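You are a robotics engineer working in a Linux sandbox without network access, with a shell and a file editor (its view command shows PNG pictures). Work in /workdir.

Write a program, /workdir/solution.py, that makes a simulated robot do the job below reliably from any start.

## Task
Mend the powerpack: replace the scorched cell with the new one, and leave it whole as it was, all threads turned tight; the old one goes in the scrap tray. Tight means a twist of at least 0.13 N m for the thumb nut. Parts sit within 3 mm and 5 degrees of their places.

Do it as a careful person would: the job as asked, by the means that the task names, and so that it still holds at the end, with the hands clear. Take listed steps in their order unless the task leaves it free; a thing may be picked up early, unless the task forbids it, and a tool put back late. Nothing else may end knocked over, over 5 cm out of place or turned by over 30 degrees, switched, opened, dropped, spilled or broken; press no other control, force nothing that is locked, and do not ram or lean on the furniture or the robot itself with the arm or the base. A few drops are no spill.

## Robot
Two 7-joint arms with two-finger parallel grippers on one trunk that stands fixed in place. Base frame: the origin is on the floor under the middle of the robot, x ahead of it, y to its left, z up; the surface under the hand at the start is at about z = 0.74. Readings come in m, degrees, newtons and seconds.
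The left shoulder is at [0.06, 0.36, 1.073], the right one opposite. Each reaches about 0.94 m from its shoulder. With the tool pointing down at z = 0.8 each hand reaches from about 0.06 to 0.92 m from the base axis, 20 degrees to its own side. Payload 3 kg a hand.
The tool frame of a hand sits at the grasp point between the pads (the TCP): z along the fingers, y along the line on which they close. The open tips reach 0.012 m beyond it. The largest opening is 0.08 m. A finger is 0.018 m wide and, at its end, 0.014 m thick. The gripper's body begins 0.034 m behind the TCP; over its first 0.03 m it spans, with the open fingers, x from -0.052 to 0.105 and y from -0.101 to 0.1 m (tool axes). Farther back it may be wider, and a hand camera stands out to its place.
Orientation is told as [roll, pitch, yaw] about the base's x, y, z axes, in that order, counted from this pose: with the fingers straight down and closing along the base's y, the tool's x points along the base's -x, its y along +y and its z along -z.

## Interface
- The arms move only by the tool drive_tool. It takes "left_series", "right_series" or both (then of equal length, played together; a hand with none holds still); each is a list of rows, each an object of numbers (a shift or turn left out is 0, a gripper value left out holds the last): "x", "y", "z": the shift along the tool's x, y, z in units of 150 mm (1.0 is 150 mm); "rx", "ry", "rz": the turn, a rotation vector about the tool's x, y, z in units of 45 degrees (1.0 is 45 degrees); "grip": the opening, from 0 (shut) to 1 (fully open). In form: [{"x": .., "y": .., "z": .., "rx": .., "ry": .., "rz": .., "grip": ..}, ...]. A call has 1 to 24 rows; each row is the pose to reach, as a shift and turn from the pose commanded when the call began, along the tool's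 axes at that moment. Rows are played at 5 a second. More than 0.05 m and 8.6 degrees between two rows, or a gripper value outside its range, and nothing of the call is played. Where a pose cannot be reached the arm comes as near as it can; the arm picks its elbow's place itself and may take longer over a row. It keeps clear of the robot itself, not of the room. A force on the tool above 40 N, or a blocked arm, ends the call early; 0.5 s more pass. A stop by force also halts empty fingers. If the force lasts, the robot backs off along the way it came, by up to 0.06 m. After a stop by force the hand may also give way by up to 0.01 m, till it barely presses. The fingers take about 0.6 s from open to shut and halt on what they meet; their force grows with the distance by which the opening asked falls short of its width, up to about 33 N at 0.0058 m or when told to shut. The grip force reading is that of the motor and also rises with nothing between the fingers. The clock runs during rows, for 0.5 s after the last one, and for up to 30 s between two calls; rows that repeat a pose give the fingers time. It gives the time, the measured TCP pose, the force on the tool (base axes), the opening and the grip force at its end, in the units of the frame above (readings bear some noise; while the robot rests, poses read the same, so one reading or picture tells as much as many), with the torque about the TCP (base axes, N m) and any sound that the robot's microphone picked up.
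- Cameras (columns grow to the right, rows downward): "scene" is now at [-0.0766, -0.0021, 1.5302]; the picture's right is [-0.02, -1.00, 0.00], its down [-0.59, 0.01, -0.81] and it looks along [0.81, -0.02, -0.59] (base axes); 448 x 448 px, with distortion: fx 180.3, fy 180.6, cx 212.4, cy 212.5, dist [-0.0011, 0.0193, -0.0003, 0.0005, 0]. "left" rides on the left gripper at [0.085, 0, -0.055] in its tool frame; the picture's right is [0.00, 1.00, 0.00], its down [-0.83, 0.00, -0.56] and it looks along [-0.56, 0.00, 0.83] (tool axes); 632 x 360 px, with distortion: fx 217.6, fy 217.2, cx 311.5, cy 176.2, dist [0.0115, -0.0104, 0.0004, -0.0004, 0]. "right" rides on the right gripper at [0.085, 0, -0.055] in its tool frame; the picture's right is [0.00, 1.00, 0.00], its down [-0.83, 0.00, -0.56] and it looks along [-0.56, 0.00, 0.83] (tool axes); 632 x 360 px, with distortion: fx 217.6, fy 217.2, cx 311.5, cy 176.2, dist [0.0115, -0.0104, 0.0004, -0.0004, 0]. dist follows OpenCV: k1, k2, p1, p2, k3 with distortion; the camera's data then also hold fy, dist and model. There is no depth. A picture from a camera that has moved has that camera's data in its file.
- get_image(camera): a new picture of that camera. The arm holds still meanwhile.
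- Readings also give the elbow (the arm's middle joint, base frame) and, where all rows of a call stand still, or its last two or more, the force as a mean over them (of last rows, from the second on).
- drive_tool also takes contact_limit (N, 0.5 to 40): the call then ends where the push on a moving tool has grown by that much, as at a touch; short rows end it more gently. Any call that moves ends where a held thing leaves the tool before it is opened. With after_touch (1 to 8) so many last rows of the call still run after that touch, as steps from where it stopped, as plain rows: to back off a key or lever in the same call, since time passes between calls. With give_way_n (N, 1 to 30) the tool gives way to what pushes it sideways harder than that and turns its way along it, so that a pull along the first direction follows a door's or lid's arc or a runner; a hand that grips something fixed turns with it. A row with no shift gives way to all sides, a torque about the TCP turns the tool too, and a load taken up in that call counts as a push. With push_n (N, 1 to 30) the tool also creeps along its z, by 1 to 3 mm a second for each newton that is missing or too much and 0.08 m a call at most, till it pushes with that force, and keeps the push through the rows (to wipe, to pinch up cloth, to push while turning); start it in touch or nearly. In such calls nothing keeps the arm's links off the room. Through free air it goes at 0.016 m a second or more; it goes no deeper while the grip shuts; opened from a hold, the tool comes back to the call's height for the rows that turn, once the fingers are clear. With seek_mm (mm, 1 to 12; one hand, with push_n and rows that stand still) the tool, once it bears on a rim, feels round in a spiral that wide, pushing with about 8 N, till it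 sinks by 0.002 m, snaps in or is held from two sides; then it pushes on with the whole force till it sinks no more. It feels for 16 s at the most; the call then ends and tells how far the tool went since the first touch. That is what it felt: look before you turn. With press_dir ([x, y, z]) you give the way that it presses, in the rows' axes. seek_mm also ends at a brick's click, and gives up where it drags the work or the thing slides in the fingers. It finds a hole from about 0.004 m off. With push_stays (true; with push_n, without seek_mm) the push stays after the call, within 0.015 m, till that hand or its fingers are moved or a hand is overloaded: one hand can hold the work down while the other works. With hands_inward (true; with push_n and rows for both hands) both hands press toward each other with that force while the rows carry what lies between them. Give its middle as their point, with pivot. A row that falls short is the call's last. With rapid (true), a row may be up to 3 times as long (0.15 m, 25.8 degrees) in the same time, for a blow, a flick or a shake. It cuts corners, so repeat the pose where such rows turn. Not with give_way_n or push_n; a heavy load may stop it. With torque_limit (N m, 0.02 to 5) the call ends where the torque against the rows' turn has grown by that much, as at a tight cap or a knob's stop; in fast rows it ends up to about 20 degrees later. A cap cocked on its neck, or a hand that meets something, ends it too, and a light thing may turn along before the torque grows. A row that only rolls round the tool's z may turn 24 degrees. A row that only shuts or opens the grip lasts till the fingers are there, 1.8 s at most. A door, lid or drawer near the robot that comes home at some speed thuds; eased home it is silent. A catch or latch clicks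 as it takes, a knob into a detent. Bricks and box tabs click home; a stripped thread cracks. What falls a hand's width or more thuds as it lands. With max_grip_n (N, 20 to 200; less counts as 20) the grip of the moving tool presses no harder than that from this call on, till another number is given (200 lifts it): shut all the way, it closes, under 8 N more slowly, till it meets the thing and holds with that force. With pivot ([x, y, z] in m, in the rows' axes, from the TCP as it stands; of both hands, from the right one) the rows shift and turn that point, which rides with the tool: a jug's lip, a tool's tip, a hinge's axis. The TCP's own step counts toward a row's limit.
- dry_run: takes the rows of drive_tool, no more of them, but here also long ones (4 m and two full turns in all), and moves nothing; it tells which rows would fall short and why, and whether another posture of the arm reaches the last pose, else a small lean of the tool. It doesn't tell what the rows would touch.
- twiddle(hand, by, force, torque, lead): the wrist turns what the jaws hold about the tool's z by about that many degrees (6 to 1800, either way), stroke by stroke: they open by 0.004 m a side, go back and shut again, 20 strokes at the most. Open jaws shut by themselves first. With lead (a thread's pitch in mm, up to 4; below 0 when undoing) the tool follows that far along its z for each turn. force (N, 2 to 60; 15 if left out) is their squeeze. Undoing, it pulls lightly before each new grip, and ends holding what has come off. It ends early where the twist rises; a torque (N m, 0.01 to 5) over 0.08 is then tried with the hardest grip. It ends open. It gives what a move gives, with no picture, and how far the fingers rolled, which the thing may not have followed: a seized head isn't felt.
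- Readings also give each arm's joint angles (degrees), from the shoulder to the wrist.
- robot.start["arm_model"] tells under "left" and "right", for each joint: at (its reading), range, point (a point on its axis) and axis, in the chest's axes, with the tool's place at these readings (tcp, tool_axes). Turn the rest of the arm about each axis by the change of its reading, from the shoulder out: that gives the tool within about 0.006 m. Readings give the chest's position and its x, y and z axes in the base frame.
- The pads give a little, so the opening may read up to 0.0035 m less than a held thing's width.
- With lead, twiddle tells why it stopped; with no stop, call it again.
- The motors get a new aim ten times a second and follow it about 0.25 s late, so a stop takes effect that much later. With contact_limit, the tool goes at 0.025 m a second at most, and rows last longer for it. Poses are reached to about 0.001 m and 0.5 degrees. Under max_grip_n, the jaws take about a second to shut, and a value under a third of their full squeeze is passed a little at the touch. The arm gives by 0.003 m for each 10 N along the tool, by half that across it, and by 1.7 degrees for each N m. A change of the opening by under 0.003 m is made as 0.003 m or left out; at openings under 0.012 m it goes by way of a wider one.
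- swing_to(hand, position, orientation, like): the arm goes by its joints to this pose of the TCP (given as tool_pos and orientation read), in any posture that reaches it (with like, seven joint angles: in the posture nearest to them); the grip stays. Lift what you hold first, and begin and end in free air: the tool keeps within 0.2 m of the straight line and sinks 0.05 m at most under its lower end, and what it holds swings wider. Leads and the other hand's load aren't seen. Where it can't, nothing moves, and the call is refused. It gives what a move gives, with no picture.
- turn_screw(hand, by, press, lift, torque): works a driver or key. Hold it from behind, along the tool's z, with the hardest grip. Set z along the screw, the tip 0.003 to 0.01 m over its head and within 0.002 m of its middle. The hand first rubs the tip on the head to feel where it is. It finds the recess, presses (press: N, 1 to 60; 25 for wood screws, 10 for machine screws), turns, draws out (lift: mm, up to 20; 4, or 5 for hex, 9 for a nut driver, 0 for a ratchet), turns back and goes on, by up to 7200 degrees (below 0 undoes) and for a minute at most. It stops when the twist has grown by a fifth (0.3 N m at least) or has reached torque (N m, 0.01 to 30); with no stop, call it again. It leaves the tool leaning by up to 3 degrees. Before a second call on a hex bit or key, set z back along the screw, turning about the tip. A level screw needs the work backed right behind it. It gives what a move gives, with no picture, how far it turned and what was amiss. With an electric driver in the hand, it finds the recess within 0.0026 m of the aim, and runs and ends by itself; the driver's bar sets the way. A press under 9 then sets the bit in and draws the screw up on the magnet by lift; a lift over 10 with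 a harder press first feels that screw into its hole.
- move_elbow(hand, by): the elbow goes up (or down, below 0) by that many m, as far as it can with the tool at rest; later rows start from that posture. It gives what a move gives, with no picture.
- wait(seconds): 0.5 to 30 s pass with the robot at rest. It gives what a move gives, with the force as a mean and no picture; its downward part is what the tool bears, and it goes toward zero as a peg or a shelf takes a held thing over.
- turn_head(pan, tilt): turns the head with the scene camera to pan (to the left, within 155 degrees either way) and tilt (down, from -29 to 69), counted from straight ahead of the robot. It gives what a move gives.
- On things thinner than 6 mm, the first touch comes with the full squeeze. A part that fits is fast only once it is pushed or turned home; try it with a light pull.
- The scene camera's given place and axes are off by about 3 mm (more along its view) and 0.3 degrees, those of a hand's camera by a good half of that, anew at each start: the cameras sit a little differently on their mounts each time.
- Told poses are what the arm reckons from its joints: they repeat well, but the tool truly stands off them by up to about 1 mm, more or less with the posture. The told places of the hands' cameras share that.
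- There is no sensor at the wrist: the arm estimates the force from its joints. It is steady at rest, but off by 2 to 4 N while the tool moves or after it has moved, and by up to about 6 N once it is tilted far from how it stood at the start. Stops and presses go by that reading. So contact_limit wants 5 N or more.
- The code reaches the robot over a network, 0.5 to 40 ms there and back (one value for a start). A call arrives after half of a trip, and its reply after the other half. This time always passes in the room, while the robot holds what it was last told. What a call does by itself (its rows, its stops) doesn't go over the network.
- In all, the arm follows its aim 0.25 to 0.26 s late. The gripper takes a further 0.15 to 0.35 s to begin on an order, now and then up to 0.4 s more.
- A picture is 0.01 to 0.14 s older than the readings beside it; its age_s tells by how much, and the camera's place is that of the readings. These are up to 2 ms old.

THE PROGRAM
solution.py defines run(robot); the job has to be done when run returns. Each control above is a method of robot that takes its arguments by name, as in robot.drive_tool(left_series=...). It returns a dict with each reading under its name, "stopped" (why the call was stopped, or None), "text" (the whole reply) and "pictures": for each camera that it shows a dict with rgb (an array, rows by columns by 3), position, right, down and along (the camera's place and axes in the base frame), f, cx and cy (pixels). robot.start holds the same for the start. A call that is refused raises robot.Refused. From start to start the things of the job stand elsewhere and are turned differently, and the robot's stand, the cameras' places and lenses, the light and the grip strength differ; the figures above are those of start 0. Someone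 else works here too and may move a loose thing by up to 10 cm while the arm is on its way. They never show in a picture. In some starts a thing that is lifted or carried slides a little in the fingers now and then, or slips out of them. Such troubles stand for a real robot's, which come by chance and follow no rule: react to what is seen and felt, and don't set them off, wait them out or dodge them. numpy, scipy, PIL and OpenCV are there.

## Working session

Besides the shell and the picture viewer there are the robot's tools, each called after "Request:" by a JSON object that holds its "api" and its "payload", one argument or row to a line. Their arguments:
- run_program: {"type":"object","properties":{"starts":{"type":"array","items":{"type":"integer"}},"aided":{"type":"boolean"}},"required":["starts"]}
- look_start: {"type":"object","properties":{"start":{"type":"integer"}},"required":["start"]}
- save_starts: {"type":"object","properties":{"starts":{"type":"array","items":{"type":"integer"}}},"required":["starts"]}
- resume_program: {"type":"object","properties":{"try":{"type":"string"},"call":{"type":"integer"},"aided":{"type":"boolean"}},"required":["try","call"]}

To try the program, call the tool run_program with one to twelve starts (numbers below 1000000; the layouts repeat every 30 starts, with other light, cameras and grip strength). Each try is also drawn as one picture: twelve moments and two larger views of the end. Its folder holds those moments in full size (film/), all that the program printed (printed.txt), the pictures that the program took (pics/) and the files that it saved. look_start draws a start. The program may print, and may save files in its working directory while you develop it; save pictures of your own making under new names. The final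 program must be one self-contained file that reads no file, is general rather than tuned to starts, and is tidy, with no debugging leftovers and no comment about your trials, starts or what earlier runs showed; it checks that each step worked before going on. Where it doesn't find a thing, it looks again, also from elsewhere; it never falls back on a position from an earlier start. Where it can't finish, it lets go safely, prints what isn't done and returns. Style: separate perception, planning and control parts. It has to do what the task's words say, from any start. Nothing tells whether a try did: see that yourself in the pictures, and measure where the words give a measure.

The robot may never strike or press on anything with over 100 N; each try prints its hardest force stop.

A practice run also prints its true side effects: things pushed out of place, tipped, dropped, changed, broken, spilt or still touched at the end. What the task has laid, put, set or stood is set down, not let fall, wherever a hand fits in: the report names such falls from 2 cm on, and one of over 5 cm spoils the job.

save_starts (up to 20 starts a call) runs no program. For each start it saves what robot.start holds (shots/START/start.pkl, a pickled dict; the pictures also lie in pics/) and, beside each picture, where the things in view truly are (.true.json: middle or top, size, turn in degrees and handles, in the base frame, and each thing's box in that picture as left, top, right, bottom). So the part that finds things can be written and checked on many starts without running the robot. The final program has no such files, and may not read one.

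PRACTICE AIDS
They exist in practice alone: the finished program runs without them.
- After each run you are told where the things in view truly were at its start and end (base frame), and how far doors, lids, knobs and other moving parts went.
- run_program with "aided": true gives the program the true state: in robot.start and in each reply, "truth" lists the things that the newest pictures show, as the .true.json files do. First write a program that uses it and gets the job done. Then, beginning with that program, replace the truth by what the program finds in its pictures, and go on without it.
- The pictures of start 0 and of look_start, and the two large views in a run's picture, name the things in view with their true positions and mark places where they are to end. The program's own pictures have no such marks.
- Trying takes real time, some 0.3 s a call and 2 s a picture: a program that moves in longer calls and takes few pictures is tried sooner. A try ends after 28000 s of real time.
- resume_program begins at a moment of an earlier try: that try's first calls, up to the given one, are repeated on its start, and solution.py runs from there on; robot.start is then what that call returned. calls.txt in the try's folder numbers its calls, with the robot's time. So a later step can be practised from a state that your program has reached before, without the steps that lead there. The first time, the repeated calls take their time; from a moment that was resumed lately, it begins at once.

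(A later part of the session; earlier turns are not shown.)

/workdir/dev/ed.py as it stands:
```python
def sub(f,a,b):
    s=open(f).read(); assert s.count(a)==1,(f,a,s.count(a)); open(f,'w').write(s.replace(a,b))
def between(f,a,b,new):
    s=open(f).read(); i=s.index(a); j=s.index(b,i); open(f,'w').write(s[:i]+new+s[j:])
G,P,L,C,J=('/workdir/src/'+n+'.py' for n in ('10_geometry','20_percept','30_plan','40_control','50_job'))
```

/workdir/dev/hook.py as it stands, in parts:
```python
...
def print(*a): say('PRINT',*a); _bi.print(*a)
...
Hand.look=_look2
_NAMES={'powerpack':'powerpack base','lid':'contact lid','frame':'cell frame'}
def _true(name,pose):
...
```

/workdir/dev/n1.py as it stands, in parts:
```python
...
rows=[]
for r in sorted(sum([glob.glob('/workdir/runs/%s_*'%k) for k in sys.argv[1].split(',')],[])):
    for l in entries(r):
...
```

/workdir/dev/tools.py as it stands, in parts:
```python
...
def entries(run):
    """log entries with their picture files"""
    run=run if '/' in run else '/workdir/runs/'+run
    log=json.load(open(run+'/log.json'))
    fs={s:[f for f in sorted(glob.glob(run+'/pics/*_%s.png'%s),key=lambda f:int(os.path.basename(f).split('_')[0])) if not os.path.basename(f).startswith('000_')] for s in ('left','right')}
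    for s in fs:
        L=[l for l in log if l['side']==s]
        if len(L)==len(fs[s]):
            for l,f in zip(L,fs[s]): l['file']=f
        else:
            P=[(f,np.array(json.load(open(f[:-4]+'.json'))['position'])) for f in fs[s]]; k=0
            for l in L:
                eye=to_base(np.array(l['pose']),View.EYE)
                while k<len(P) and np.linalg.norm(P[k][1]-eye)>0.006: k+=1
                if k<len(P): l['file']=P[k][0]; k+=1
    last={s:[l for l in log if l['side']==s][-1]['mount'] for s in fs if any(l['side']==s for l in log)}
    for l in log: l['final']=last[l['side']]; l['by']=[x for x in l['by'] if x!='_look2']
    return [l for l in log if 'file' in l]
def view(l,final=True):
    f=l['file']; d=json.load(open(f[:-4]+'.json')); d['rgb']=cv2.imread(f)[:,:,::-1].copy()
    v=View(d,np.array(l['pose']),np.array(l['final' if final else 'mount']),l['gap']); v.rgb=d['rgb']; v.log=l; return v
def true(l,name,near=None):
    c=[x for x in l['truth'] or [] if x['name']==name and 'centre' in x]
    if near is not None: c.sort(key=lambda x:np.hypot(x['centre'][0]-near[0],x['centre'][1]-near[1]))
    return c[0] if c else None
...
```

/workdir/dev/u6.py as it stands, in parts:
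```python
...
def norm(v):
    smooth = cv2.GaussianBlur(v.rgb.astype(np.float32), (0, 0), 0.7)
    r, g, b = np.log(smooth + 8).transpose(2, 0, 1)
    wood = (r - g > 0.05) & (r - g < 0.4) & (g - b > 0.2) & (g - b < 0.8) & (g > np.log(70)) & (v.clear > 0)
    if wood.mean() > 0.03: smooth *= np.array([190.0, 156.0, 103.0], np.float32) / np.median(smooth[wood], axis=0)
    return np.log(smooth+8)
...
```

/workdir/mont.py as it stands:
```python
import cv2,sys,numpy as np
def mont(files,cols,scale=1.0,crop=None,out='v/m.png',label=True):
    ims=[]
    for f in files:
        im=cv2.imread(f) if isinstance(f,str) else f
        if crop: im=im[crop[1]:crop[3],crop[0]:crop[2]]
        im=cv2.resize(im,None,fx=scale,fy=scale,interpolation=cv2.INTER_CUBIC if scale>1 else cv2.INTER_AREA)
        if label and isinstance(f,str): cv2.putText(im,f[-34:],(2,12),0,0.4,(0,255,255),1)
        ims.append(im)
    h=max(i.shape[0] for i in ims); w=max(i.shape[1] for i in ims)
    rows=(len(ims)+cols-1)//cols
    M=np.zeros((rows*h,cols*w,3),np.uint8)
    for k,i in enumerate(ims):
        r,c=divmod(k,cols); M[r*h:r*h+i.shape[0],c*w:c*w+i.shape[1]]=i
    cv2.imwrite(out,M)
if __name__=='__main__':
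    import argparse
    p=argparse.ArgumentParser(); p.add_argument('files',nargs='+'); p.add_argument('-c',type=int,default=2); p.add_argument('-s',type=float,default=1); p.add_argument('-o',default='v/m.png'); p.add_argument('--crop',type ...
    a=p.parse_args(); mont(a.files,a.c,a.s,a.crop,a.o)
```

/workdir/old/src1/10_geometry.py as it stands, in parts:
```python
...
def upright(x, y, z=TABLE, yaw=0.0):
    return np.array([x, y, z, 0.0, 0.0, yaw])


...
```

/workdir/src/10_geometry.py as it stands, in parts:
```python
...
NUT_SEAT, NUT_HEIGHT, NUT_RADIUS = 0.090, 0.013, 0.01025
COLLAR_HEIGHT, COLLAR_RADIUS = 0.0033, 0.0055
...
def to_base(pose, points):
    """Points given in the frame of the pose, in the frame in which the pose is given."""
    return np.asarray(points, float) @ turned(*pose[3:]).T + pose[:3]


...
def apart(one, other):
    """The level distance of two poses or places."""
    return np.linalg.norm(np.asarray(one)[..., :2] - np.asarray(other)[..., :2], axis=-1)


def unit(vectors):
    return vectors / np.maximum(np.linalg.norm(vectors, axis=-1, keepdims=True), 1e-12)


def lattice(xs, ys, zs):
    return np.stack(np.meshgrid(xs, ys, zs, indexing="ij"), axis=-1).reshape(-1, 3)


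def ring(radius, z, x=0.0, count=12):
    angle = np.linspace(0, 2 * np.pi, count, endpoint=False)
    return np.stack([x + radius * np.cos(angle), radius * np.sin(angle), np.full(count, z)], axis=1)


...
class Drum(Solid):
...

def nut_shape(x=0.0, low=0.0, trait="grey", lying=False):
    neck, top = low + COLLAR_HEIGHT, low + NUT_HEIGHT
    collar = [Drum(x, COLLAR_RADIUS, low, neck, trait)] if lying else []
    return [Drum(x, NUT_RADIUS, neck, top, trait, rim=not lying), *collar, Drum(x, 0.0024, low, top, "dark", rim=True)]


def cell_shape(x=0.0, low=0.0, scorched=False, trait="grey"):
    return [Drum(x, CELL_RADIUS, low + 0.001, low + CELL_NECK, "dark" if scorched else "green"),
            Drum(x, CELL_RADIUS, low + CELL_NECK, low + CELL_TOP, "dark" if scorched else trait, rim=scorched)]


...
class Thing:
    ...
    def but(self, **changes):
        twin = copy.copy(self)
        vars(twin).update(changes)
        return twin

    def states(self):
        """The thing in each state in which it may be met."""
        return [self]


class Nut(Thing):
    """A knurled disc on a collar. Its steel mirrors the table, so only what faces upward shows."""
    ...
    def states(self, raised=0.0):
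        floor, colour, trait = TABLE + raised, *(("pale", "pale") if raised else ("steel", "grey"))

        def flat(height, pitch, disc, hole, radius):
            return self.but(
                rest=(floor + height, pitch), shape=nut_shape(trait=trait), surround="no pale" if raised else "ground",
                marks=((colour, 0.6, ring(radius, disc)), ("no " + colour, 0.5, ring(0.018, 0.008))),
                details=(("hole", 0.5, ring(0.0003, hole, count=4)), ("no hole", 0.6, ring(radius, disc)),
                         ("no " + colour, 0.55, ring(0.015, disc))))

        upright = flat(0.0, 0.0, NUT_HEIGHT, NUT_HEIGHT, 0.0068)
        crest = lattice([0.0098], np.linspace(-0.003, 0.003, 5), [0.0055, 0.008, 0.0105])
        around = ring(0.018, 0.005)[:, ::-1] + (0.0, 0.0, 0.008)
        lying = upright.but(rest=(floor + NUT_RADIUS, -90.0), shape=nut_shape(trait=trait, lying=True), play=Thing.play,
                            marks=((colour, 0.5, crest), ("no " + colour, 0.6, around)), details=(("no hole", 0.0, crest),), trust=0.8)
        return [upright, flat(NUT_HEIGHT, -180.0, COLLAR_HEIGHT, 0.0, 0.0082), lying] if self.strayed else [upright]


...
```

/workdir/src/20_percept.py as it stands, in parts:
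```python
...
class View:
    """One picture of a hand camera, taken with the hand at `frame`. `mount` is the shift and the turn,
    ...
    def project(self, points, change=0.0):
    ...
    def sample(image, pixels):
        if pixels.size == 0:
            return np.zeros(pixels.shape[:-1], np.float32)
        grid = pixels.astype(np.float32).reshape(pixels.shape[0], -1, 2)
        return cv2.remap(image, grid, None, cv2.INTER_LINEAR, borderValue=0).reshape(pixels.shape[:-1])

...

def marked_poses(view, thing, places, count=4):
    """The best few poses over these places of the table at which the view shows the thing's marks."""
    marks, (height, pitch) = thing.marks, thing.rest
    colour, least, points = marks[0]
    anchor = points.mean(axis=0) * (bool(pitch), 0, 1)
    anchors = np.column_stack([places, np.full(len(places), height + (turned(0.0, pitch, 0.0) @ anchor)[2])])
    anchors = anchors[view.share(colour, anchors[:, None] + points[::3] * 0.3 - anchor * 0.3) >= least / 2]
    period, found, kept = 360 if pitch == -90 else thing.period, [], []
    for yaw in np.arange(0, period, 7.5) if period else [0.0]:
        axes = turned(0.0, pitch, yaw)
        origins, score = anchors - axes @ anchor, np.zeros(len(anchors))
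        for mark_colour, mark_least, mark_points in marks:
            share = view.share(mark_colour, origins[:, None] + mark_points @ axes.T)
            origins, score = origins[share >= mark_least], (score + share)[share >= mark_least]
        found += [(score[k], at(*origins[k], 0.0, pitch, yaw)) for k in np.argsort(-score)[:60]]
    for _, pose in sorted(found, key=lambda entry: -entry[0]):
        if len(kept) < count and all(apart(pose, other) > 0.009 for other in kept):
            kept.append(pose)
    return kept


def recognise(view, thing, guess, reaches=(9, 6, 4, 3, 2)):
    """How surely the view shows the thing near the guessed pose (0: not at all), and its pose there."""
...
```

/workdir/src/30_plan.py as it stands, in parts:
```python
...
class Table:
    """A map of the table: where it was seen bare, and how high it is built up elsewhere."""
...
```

View /workdir/v/a.png

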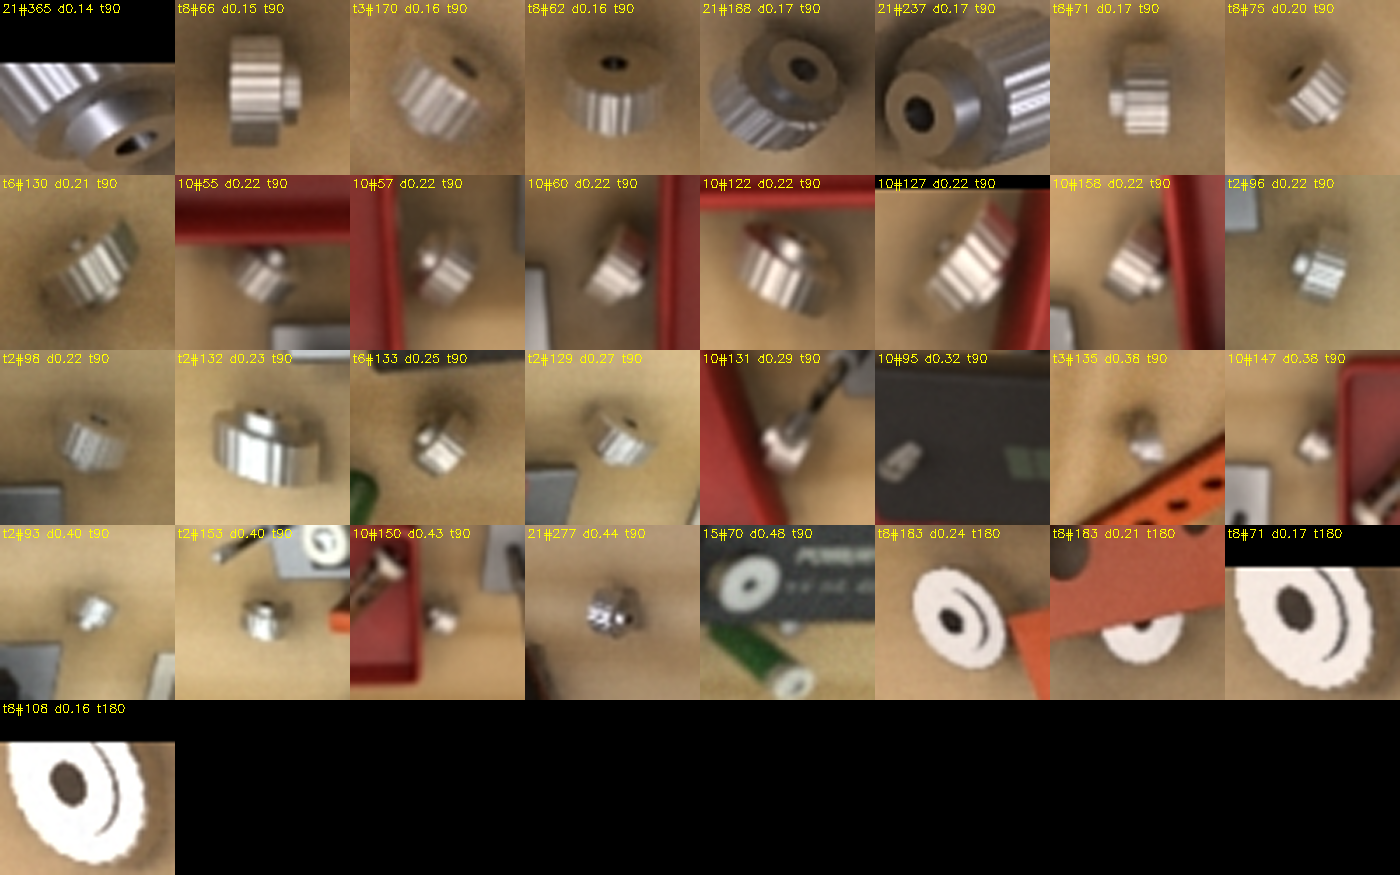

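```bash
cd /workdir/dev; cat > n3.py <<'E'
from tools import *
import pickle
rows=pickle.load(open('/tmp/n1.pkl','rb')); E={}
def ribs(v,c,img,half=0.005):
    s=np.linspace(-half,half,21)
    patch=v.sample(img,v.project(lattice(s,s,[0.0])+c)).reshape(21,21)
    gx,gy=np.gradient(patch); g=(gx+1j*gy)*np.outer(np.hanning(25)[2:-2],np.hanning(25)[2:-2])**0.5
    t=(g*g).mean(); e=(abs(g)**2).mean()
    return abs(t)/max(e,1e-9),np.degrees(np.angle(-t))/2%180,np.sqrt(e)
for x in sorted(rows,key=lambda x:(x[2]>110 or x[2]<70,x[0],x[1])):
    side=70<x[2]<110
    if x[4]>(0.3 if side else 0.18): continue
    if x[0] not in E: E[x[0]]={l['n']:l for l in entries(x[0])}
    v=view(E[x[0]][x[1]])
    nut=Nut('n'); nut.strayed=True; pl=Table.POINTS[apart(Table.POINTS,x[6])<0.03][:,:2]; st=nut.states()[2]
    out=[]
    b=np.log(cv2.GaussianBlur(v.rgb.astype(np.float32),(0,0),0.7)[:,:,2]+8); bh=ndimage.grey_closing(b,5)-b
    for g in marked_poses(v,st,pl)[:2]:
        c=to_base(g,[0.0098,0,0.008])
        out.append('%.1fmm '%(apart(c,x[6])*1e3)+' | '.join('%.2f %3.0f %.3f'%ribs(v,c,im) for im in (bh,v.shares['hole'],b)))
    print(x[0][-7:],x[1],x[2],x[4],' || '.join(out))
E
python3 n3.py | cut -c1-170
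```

```text
start15 51 90 0.23 27.9mm 0.43 105 0.027 | 0.24 110 0.116 | 0.42 104 0.035 || 27.9mm 0.43 105 0.027 | 0.24 110 0.116 | 0.42 104 0.035
start21 188 90 0.17 1.0mm 0.09  30 0.025 | 0.19  57 0.139 | 0.25 167 0.050 || 3.0mm 0.85  65 0.026 | 0.86  65 0.159 | 0.84  68 0.039
start21 237 90 0.17 4.1mm 0.73  56 0.029 | 0.62  60 0.164 | 0.28  31 0.066 || 5.0mm 0.90  67 0.051 | 0.80  66 0.178 | 0.80  66 0.094
start21 280 90 0.3 7.0mm 0.63  45 0.007 | 0.44  53 0.036 | 0.56  21 0.018 || 7.0mm 0.63  45 0.007 | 0.44  53 0.036 | 0.56  21 0.018
start21 365 90 0.14 6.4mm 0.36 135 0.062 | 0.47 138 0.187 | 0.95 134 0.506 || 1.0mm 0.42  74 0.050 | 0.11  64 0.183 | 0.95 134 0.490
start21 419 90 0.29 1.0mm 0.40  30 0.012 | 0.29  10 0.069 | 0.24   4 0.028 || 5.0mm 0.79  81 0.003 | 0.91  85 0.013 | 0.78  87 0.018
_start3 170 90 0.16 3.2mm 0.76  11 0.009 | 0.40 139 0.057 | 0.72   1 0.033 || 3.2mm 0.76  11 0.009 | 0.40 139 0.057 | 0.72   1 0.033
start10 55 90 0.22 5.0mm 0.22   5 0.020 | 0.20   4 0.106 | 0.14  98 0.067 || 5.0mm 0.22   5 0.020 | 0.20   4 0.106 | 0.14  98 0.067
start10 57 90 0.22 3.0mm 0.31 152 0.017 | 0.19 159 0.099 | 0.23  27 0.045 || 3.0mm 0.31 152 0.017 | 0.19 159 0.099 | 0.23  27 0.045
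start10 60 90 0.22 5.0mm 0.70  70 0.001 | 0.81  82 0.007 | 0.40 131 0.063 || 5.0mm 0.70  70 0.001 | 0.81  82 0.007 | 0.40 131 0.063
start10 64 90 0.27 13.6mm 0.54 145 0.002 | 0.59  19 0.037 | 0.64 151 0.040 || 13.6mm 0.54 145 0.002 | 0.59  19 0.037 | 0.64 151 0.040
start10 98 90 0.29 3.0mm 0.36  94 0.002 | 0.87 147 0.025 | 0.71 129 0.056 || 5.0mm 0.44  70 0.001 | 0.96  51 0.002 | 0.40  96 0.032
start10 102 90 0.27 27.3mm 0.41   6 0.001 | 0.89 176 0.039 | 0.91 179 0.010 || 27.3mm 0.41   6 0.001 | 0.89 176 0.039 | 0.91 179 0.010
start10 122 90 0.22 3.0mm 0.18 179 0.035 | 0.26  40 0.143 | 0.27  47 0.063 || 5.0mm 0.66  43 0.018 | 0.84  48 0.114 | 0.88  52 0.059
start10 124 90 0.28 3.0mm 0.54 123 0.004 | 0.23 121 0.013 | 0.73   4 0.042 || 4.1mm 0.92 154 0.002 | 0.89 152 0.029 | 0.39 135 0.032
start10 127 90 0.22 3.0mm 0.74  52 0.020 | 0.74  50 0.117 | 0.29  76 0.056 || 5.0mm 0.89  51 0.015 | 0.84  50 0.086 | 0.62  55 0.050
start10 131 90 0.29 7.0mm 0.46 161 0.007 | 0.48 153 0.049 | 0.29 148 0.068 || 4.1mm 0.46 131 0.009 | 0.56 132 0.072 | 0.56 127 0.048
start10 153 90 0.24 3.0mm 0.34  31 0.021 | 0.27  31 0.098 | 0.38  83 0.039 || 4.1mm 0.74  57 0.011 | 0.73  60 0.051 | 0.58  57 0.029
start10 155 90 0.23 5.0mm 0.54  31 0.013 | 0.54  49 0.079 | 0.77  58 0.044 || 5.0mm 0.54  31 0.013 | 0.54  49 0.079 | 0.77  58 0.044
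start10 158 90 0.22 3.0mm 0.53   0 0.011 | 0.59 174 0.066 | 0.59  90 0.049 || 4.1mm 0.60  47 0.005 | 0.26  56 0.032 | 0.34  23 0.042
_start2 96 90 0.22 2.0mm 0.48  68 0.005 | 0.56  74 0.032 | 0.22   4 0.032 || 2.0mm 0.48  68 0.005 | 0.56  74 0.032 | 0.22   4 0.032
_start2 98 90 0.22 4.5mm 0.35  55 0.000 | 0.86  77 0.011 | 0.30  38 0.023 || 4.5mm 0.35  55 0.000 | 0.86  77 0.011 | 0.30  38 0.023
_start2 101 90 0.22 4.5mm 0.28  13 0.007 | 0.49   6 0.044 | 0.70 173 0.033 || 4.5mm 0.28  13 0.007 | 0.49   6 0.044 | 0.70 173 0.033
_start2 105 90 0.24 2.0mm 0.20  18 0.010 | 0.08  57 0.071 | 0.51 113 0.049 || 2.0mm 0.20  18 0.010 | 0.08  57 0.071 | 0.51 113 0.049
_start2 127 90 0.29 7.2mm 0.79  76 0.002 | 0.97  75 0.027 | 0.55 101 0.030 || 2.0mm 0.32  25 0.001 | 0.85  69 0.000 | 0.51 153 0.025
_start2 129 90 0.27 7.2mm 0.51  70 0.002 | 0.69  58 0.023 | 0.20   7 0.031 || 7.2mm 0.51  70 0.002 | 0.69  58 0.023 | 0.20   7 0.031
_start2 132 90 0.23 2.0mm 0.51  70 0.029 | 0.45  67 0.121 | 0.36  95 0.061 || 2.0mm 0.51  70 0.029 | 0.45  67 0.121 | 0.36  95 0.061
_start2 136 90 0.26 2.0mm 0.33  96 0.002 | 0.68  84 0.012 | 0.38 149 0.024 || 2.0mm 0.33  96 0.002 | 0.68  84 0.012 | 0.38 149 0.024
_start6 128 90 0.25 2.2mm 0.46  39 0.004 | 0.07 164 0.028 | 0.22  52 0.032 || 2.2mm 0.83  48 0.012 | 0.65  48 0.070 | 0.78  38 0.040
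_start6 130 90 0.21 2.2mm 0.75  45 0.013 | 0.69  45 0.077 | 0.77  34 0.058 || 2.2mm 0.75  45 0.013 | 0.69  45 0.077 | 0.77  34 0.058
_start6 133 90 0.25 2.2mm 0.61 124 0.015 | 0.39 132 0.068 | 0.43   4 0.045 || 2.2mm 0.61 124 0.015 | 0.39 132 0.068 | 0.43   4 0.045
_start8 62 90 0.16 1.0mm 0.94  89 0.018 | 0.91  90 0.103 | 0.77  87 0.046 || 1.0mm 0.94  89 0.018 | 0.91  90 0.103 | 0.77  87 0.046
_start8 66 90 0.15 4.1mm 0.60  89 0.018 | 0.63  90 0.112 | 0.52  96 0.035 || 8.1mm 0.88  90 0.027 | 0.84  89 0.154 | 0.51  82 0.050
_start8 71 90 0.17 1.0mm 0.40 116 0.004 | 0.30 142 0.017 | 0.22  69 0.030 || 5.0mm 0.12 164 0.009 | 0.14 111 0.052 | 0.08 105 0.048
_start8 75 90 0.2 4.1mm 0.69  93 0.008 | 0.34  94 0.036 | 0.64  75 0.029 || 4.1mm 0.69  93 0.008 | 0.34  94 0.036 | 0.64  75 0.029
_start8 78 90 0.29 4.1mm 0.43 137 0.002 | 0.13 142 0.006 | 0.80  92 0.032 || 1.0mm 0.22  43 0.001 | 0.00  90 0.000 | 0.51  62 0.022
start17 224 0 0.15 5.8mm 0.22  17 0.021 | 0.53   3 0.075 | 0.48   5 0.045 || 5.8mm 0.22  17 0.021 | 0.53   3 0.075 | 0.48   5 0.045
start17 244 0 0.18 9.1mm 0.27 100 0.062 | 0.35 100 0.093 | 0.28 101 0.084 || 3.2mm 0.43  42 0.048 | 0.51  33 0.069 | 0.45  36 0.065
start19 252 0 0.12 5.7mm 0.10  95 0.021 | 0.42 127 0.096 | 0.39 124 0.115 || 5.7mm 0.16 111 0.015 | 0.42 126 0.085 | 0.93  97 0.389
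start20 294 180 0.15 9.4mm 0.54  40 0.073 | 0.65  47 0.152 | 0.44  45 0.102 || 9.4mm 0.54  40 0.073 | 0.65  47 0.152 | 0.44  45 0.102
start20 317 180 0.18 7.2mm 0.24  48 0.081 | 0.48  52 0.124 | 0.31  65 0.107 || 7.2mm 0.20 140 0.092 | 0.53 132 0.123 | 0.22 132 0.116
start20 330 180 0.15 10.0mm 0.52  12 0.093 | 0.55   9 0.152 | 0.48   8 0.122 || 4.5mm 0.25  40 0.089 | 0.40  51 0.079 | 0.33  46 0.123
start20 421 180 0.18 2.8mm 0.40   0 0.069 | 0.36 176 0.078 | 0.46 170 0.093 || 6.3mm 0.52  23 0.052 | 0.62  34 0.076 | 0.61  22 0.074
start20 430 180 0.15 10.2mm 0.65  83 0.037 | 0.61  71 0.119 | 0.66  70 0.071 || 10.2mm 0.72   7 0.038 | 0.64  17 0.121 | 0.68  12 0.063
start20 450 180 0.18 9.2mm 0.57  88 0.045 | 0.50  81 0.125 | 0.63  74 0.068 || 5.4mm 0.43  16 0.064 | 0.49  27 0.077 | 0.51  18 0.090
start20 463 180 0.15 6.7mm 0.09  78 0.080 | 0.30  66 0.098 | 0.33  82 0.130 || 5.4mm 0.21  39 0.077 | 0.50  50 0.089 | 0.39  45 0.127
start21 188 0 0.13 5.1mm 0.28 131 0.022 | 0.49 132 0.092 | 0.51 131 0.069 || 5.1mm 0.28 131 0.022 | 0.49 132 0.092 | 0.51 131 0.069
start21 308 0 0.16 1.4mm 0.53   4 0.054 | 0.42  12 0.067 | 0.48   9 0.079 || 1.4mm 0.53   4 0.054 | 0.42  12 0.067 | 0.48   9 0.079
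start21 332 0 0.18 1.4mm 0.43  90 0.057 | 0.38 105 0.090 | 0.40  98 0.087 || 7.6mm 0.25 128 0.065 | 0.58 138 0.088 | 0.39 135 0.097
start21 396 0 0.16 5.8mm 0.66 157 0.031 | 0.62 155 0.047 | 0.76 155 0.068 || 5.8mm 0.66 157 0.031 | 0.62 155 0.047 | 0.76 155 0.068
_start8 34 180 0.16 5.4mm 0.37  87 0.046 | 0.45  73 0.079 | 0.48  79 0.074 || 5.4mm 0.37  87 0.046 | 0.45  73 0.079 | 0.48  79 0.074
_start8 41 180 0.16 8.9mm 0.39  50 0.028 | 0.47  19 0.101 | 0.41  39 0.063 || 8.9mm 0.39  50 0.028 | 0.47  19 0.101 | 0.41  39 0.063
_start8 71 180 0.17 4.0mm 0.14 129 0.019 | 0.59 131 0.085 | 0.98  90 0.538 || 4.0mm 0.14 129 0.019 | 0.59 131 0.085 | 0.98  90 0.538
_start8 108 180 0.16 4.0mm 0.20 119 0.019 | 0.52 124 0.087 | 0.98  89 0.554 || 4.0mm 0.20 119 0.019 | 0.52 124 0.087 | 0.98  89 0.554
_start8 108 0 0.17 5.1mm 0.44 147 0.030 | 0.62 150 0.051 | 0.68 154 0.055 || 5.8mm 0.08 116 0.098 | 0.22 165 0.102 | 0.09 157 0.118
_start8 137 180 0.15 10.0mm 0.50 180 0.082 | 0.52 178 0.150 | 0.45 178 0.105 || 3.6mm 0.30 154 0.072 | 0.49 133 0.088 | 0.36 139 0.103
_start8 141 180 0.16 2.2mm 0.34 127 0.059 | 0.54 120 0.085 | 0.45 114 0.099 || 7.8mm 0.34  16 0.043 | 0.28  39 0.099 | 0.45  22 0.067
_start8 146 180 0.17 6.7mm 0.30 168 0.034 | 0.41 169 0.074 | 0.65 163 0.075 || 2.2mm 0.28 115 0.039 | 0.44 115 0.081 | 0.58 106 0.081
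```

```bash
cd /workdir/dev; cat > g2.py <<'E'
from ed import *
between(G,'def nut_shape','def cell_shape','''class Crest(Drum):
    """A shiny drum that lies with its x upward. It mirrors the table but for its crest, whose ends show."""

    def outline(self, eye):
        spoke = ring(1.0, 0.0, count=int(10 * self.radius / self.SPACING))
        spoke = np.tile(spoke[spoke @ unit(unit(eye * (1, 1, 0)) + (1.0, 0.0, 0.0)) > 0.75], (2, 1))
        outward = np.repeat([[0.0, 0.0, -1.0], [0.0, 0.0, 1.0]], len(spoke) // 2, axis=0)
        return self.radius * spoke + np.where(outward > 0, self.high, self.low) * (0, 0, 1), np.cross(outward, spoke), outward


def nut_shape(x=0.0, low=0.0, trait="grey", lying=False):
    neck, top = low + COLLAR_HEIGHT, low + NUT_HEIGHT
    disc = Crest(x, NUT_RADIUS, neck, top, trait) if lying else Drum(x, NUT_RADIUS, neck, top, trait, rim=True)
    return [disc, Drum(x, 0.0024, low, top, "dark", rim=True)]


''')
between(G,'        crest = lattice([0.0098]','        return [upright, flat(','''        crest = partial(lattice, [0.0095], np.linspace(-0.004, 0.004, 5))
        lying = upright.but(
            rest=(floor + NUT_RADIUS, -90.0), shape=nut_shape(trait=trait, lying=True), play=(0.004, 0.004, 0, 0, 0, 30), trust=0.6,
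            marks=((colour, 0.45, crest([0.005, 0.008, 0.011])), ("no " + colour, 0.4, crest([0.0, 0.016])),
                   ("no " + colour, 0.6, ring(0.018, 0.005)[:, ::-1] + (0.0, 0.0, 0.008))), details=(("no hole", 0.0, crest([0.008])),))
''')
sub(P,'''        if len(kept) < count and all(apart(pose, other) > 0.009 for other in kept):''',
'''        if len(kept) < count and all(apart(pose, other) > 0.009 or abs(pose[5] - other[5]) > 20 for other in kept):''')
sub(P,'def marked_poses(view, thing, places, count=4):','def marked_poses(view, thing, places):')
sub(P,'''    period, found, kept = 360 if pitch == -90 else thing.period, [], []''','''    (period, count), found, kept = (360, 12) if pitch == -90 else (thing.period, 4), [], []''')
E
python3 g2.py; cat > n4.py <<'E'
from tools import *
import pickle
rows=pickle.load(open('/tmp/n1.pkl','rb')); E={}; last=None
for x in sorted(rows,key=lambda x:(x[2]>110 or x[2]<70,x[0],x[1])):
    side=70<x[2]<110
    if x[4]>(0.5 if side else 0.16): continue
    if x[0] not in E: E[x[0]]={l['n']:l for l in entries(x[0])}
    v=view(E[x[0]][x[1]])
    nut=Nut('n'); nut.strayed=True; pl=Table.POINTS[apart(Table.POINTS,x[6])<0.03][:,:2]; st=nut.states()[2]
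    out=[]
    for tr in ('grey','pale'):
        st.shape=nut_shape(trait=tr,lying=True)
        s=max([recognise(v,st,g,(4,3,2)) for g in marked_poses(v,st,pl)],key=lambda s:s[0],default=(0,None))
        out.append('-' if s[1] is None else '%.2f %.0fmm %3.0f'%(s[0],apart(st.but(pose=s[1]).middle,x[6])*1e3,s[1][5]%360))
    if last!=(x[0],x[2]): print('\n',x[0],x[2])
    last=(x[0],x[2]); print('#%d d%.2f'%(x[1],x[4]),' | '.join(out),end='   ;  ')
E
python3 n4.py
```

```text
 035_start15 90
#51 d0.23 0.48 32mm   0 | 0.58 4mm 124   ;  #55 d0.40 0.33 33mm  55 | 0.29 33mm 202   ;  #58 d0.42 0.53 5mm 268 | 0.68 6mm 284   ;  #60 d0.37 0.49 3mm 241 | 0.79 1mm  62   ;  #63 d0.37 0.53 2mm 235 | 0.75 3mm 248   ;  #66 d0.42 0.50 31mm 358 | 0.65 4mm 135   ;  #70 d0.48 0.38 30mm 177 | 0.22 27mm 133   ;  #75 d0.49 0.53 28mm   1 | 0.52 28mm 358   ;  #78 d0.48 0.67 30mm 356 | 0.47 29mm 177   ;  
 035_start21 90
#185 d0.44 0.75 0mm 259 | 0.79 2mm 263   ;  #188 d0.17 0.96 1mm 246 | 0.97 1mm 249   ;  #233 d0.44 0.55 3mm 172 | 0.69 7mm 328   ;  #237 d0.17 0.77 3mm 247 | 0.81 3mm 242   ;  #257 d0.44 0.68 1mm 260 | 0.73 5mm 357   ;  #277 d0.44 0.71 1mm 262 | 0.76 1mm 262   ;  #280 d0.30 0.45 9mm 205 | 0.50 7mm 285   ;  #365 d0.14 0.39 1mm  49 | 0.36 1mm  49   ;  #419 d0.29 0.51 4mm  46 | 0.58 7mm  22   ;  
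 035_start3 90
#113 d0.39 0.66 7mm 121 | 0.75 10mm 299   ;  #115 d0.47 0.85 5mm  99 | 1.00 6mm  96   ;  #135 d0.38 0.60 5mm  18 | 0.69 3mm  48   ;  #137 d0.38 0.52 4mm  37 | 0.68 5mm 212   ;  #170 d0.16 0.78 1mm   8 | 0.89 1mm  10   ;  
 037_start10 90
#49 d0.38 0.49 5mm 312 | 0.81 1mm 124   ;  #52 d0.37 0.61 3mm  49 | 0.82 3mm  57   ;  #55 d0.22 0.58 1mm 235 | 0.89 1mm 237   ;  #57 d0.22 0.66 2mm 226 | 0.65 4mm 222   ;  #60 d0.22 0.43 9mm  90 | 0.54 2mm 322   ;  #64 d0.27 0.27 19mm 353 | 0.17 21mm 341   ;  #87 d0.46 0.45 6mm  44 | 0.79 3mm  44   ;  #90 d0.47 0.36 2mm 134 | 0.00 3mm  46   ;  #95 d0.32 0.25 35mm 158 | 0.22 29mm 166   ;  #98 d0.29 0.57 2mm 240 | 0.80 1mm 229   ;  #102 d0.27 0.26 34mm 268 | 0.26 34mm 268   ;  #116 d0.38 0.50 3mm 100 | 0.70 2mm 299   ;  #119 d0.43 0.63 8mm 319 | 0.78 5mm 131   ;  #122 d0.22 0.66 1mm 228 | 0.79 1mm 231   ;  #124 d0.28 0.61 2mm 222 | 0.79 3mm 233   ;  #127 d0.22 0.40 1mm 346 | 0.60 3mm  52   ;  #131 d0.29 0.59 4mm  43 | 0.69 4mm  46   ;  #147 d0.38 0.46 3mm 189 | 0.60 4mm 358   ;  #150 d0.43 0.59 7mm 145 | 0.79 5mm 132   ;  #153 d0.24 0.61 0mm 227 | 0.70 2mm 303   ;  #155 d0.23 0.63 3mm 218 | 0.65 5mm 117   ;  #158 d0.22 0.60 3mm  56 | 0.87 3mm  55   ;  
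 037_start2 90
#91 d0.40 0.30 9mm  65 | 0.43 9mm  77   ;  #93 d0.40 0.60 3mm 331 | 0.80 5mm 215   ;  #96 d0.22 0.66 0mm 337 | 0.81 2mm 334   ;  #98 d0.22 0.66 3mm   1 | 0.82 3mm 325   ;  #101 d0.22 0.71 0mm 341 | 0.84 1mm 335   ;  #105 d0.24 0.61 4mm 159 | 0.76 5mm 159   ;  #121 d0.40 0.60 3mm 330 | 0.73 2mm 340   ;  #124 d0.40 0.53 4mm 334 | 0.72 4mm  34   ;  #127 d0.29 0.51 4mm 342 | 0.65 1mm 338   ;  #129 d0.27 0.69 1mm 334 | 0.86 1mm 339   ;  #132 d0.23 0.66 3mm 331 | 0.76 2mm 332   ;  #136 d0.26 0.68 4mm 160 | 0.91 4mm 160   ;  #150 d0.40 0.55 6mm 147 | 0.72 4mm 263   ;  #153 d0.40 0.57 3mm 341 | 0.73 3mm  36   ;  
 037_start6 90
#122 d0.49 0.63 2mm  85 | 0.75 2mm  75   ;  #128 d0.25 0.55 2mm  29 | 0.63 3mm 224   ;  #130 d0.21 0.62 1mm 160 | 0.65 2mm  37   ;  #133 d0.25 0.66 5mm  28 | 0.78 4mm 228   ;  #153 d0.49 0.55 5mm  50 | 0.81 3mm  70   ;  
 039_start8 90
#62 d0.16 0.99 1mm  85 | 0.98 1mm  84   ;  #66 d0.15 0.68 7mm  89 | 0.79 3mm  89   ;  #71 d0.17 0.71 1mm  91 | 0.81 1mm  91   ;  #75 d0.20 0.83 1mm  88 | 0.87 0mm  87   ;  #78 d0.29 0.62 3mm 249 | 0.74 1mm  93   ;  
 035_start17 0
#224 d0.15 0.46 1mm 156 | 0.29 6mm 248   ;  
 035_start19 0
#252 d0.12 0.26 4mm  78 | 0.32 4mm  92   ;  
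 035_start20 180
#294 d0.15 0.40 4mm 156 | 0.43 5mm 316   ;  #330 d0.15 0.34 10mm 124 | 0.31 14mm 285   ;  #430 d0.15 0.33 10mm  63 | 0.34 11mm  84   ;  #463 d0.15 0.44 1mm  37 | 0.48 1mm  31   ;  
 035_start21 0
#188 d0.13 0.36 1mm 344 | 0.40 1mm 340   ;  #308 d0.16 0.39 4mm 232 | 0.39 3mm 292   ;  #396 d0.16 0.47 4mm  36 | 0.35 1mm 170   ;  
 039_start8 180
#34 d0.16 0.37 1mm  30 | 0.33 10mm  33   ;  #41 d0.16 0.36 10mm 335 | 0.33 11mm  35   ;  #108 d0.16 0.30 4mm 149 | 0.23 5mm 150   ;  #137 d0.15 0.51 2mm  55 | 0.45 4mm  49   ;  #141 d0.16 0.30 11mm  33 | 0.28 15mm 141   ;  
```

```bash
cd /workdir/dev; python3 - <<'E'
from ed import *
sub(G,'shape=nut_shape(trait=trait, lying=True)','shape=nut_shape(trait="pale", lying=True)')
E
cat > l1.py <<'E'
from tools import *
import pickle
rows=[]
for r in sorted(sum([glob.glob('/workdir/runs/%s_*'%k) for k in ('035','037','033','034','031','032','029','030')],[])):
    if not os.path.exists(r+'/log.json'): continue
    seen={}
    for l in entries(r):
        for name in ('contact lid','cell frame'):
            t=true(l,name)
            if not t or l['held'] in ('lid','frame') or 'tilt' not in t: continue
            p=true(l,'powerpack base')
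            if t['tilt']>3:
                c=np.array(t['centre']); eye=to_base(np.array(l['pose']),View.EYE)
                rows.append((os.path.basename(r),l['n'],name,t['tilt'],t['yaw'],c,np.linalg.norm(eye-c),None if p is None else (p['centre'],p['yaw'])))
pickle.dump(rows,open('/tmp/l1.pkl','wb'))
best={}
for x in rows:
    l=[l for l in entries(x[0]) if l['n']==x[1]][0] if 0 else None
    k=(x[0],x[2],round(x[3]/5),tuple(np.round(x[5][:2]/0.02)))
    best.setdefault(k,[]).append(x)
ims=[]; E={}
for k,xs in best.items():
    if k[0] not in E: E[k[0]]={l['n']:l for l in entries(k[0])}
    def cost(x):
        v=view(E[k[0]][x[1]]); u=v.project(x[5][None])[0]; return x[6]+np.abs(u-(312,150)).max()/600
    x=min(xs[:14],key=cost); l=E[k[0]][x[1]]; v=view(l); u=v.project(x[5][None])[0].astype(int); h=int(0.1*217/x[6])+8
    im=cv2.copyMakeBorder(cv2.imread(l['file']),300,300,300,300,0)[u[1]+300-h:u[1]+300+h,u[0]+300-h:u[0]+300+h]
    im=cv2.resize(im,(280,280),interpolation=cv2.INTER_CUBIC); cv2.putText(im,'%s#%d %s t%d z%d d%.2f'%(k[0].replace('start',''),x[1],x[2][-3:],x[3],x[5][2]*1e3-740,x[6]),(2,12),0,0.42,(0,255,255),1); ims.append(im)
print(len(rows),len(ims)); mont(ims,5,1.0,out='/workdir/v/a.png')
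E
python3 l1.py
```

```text
629 23
```

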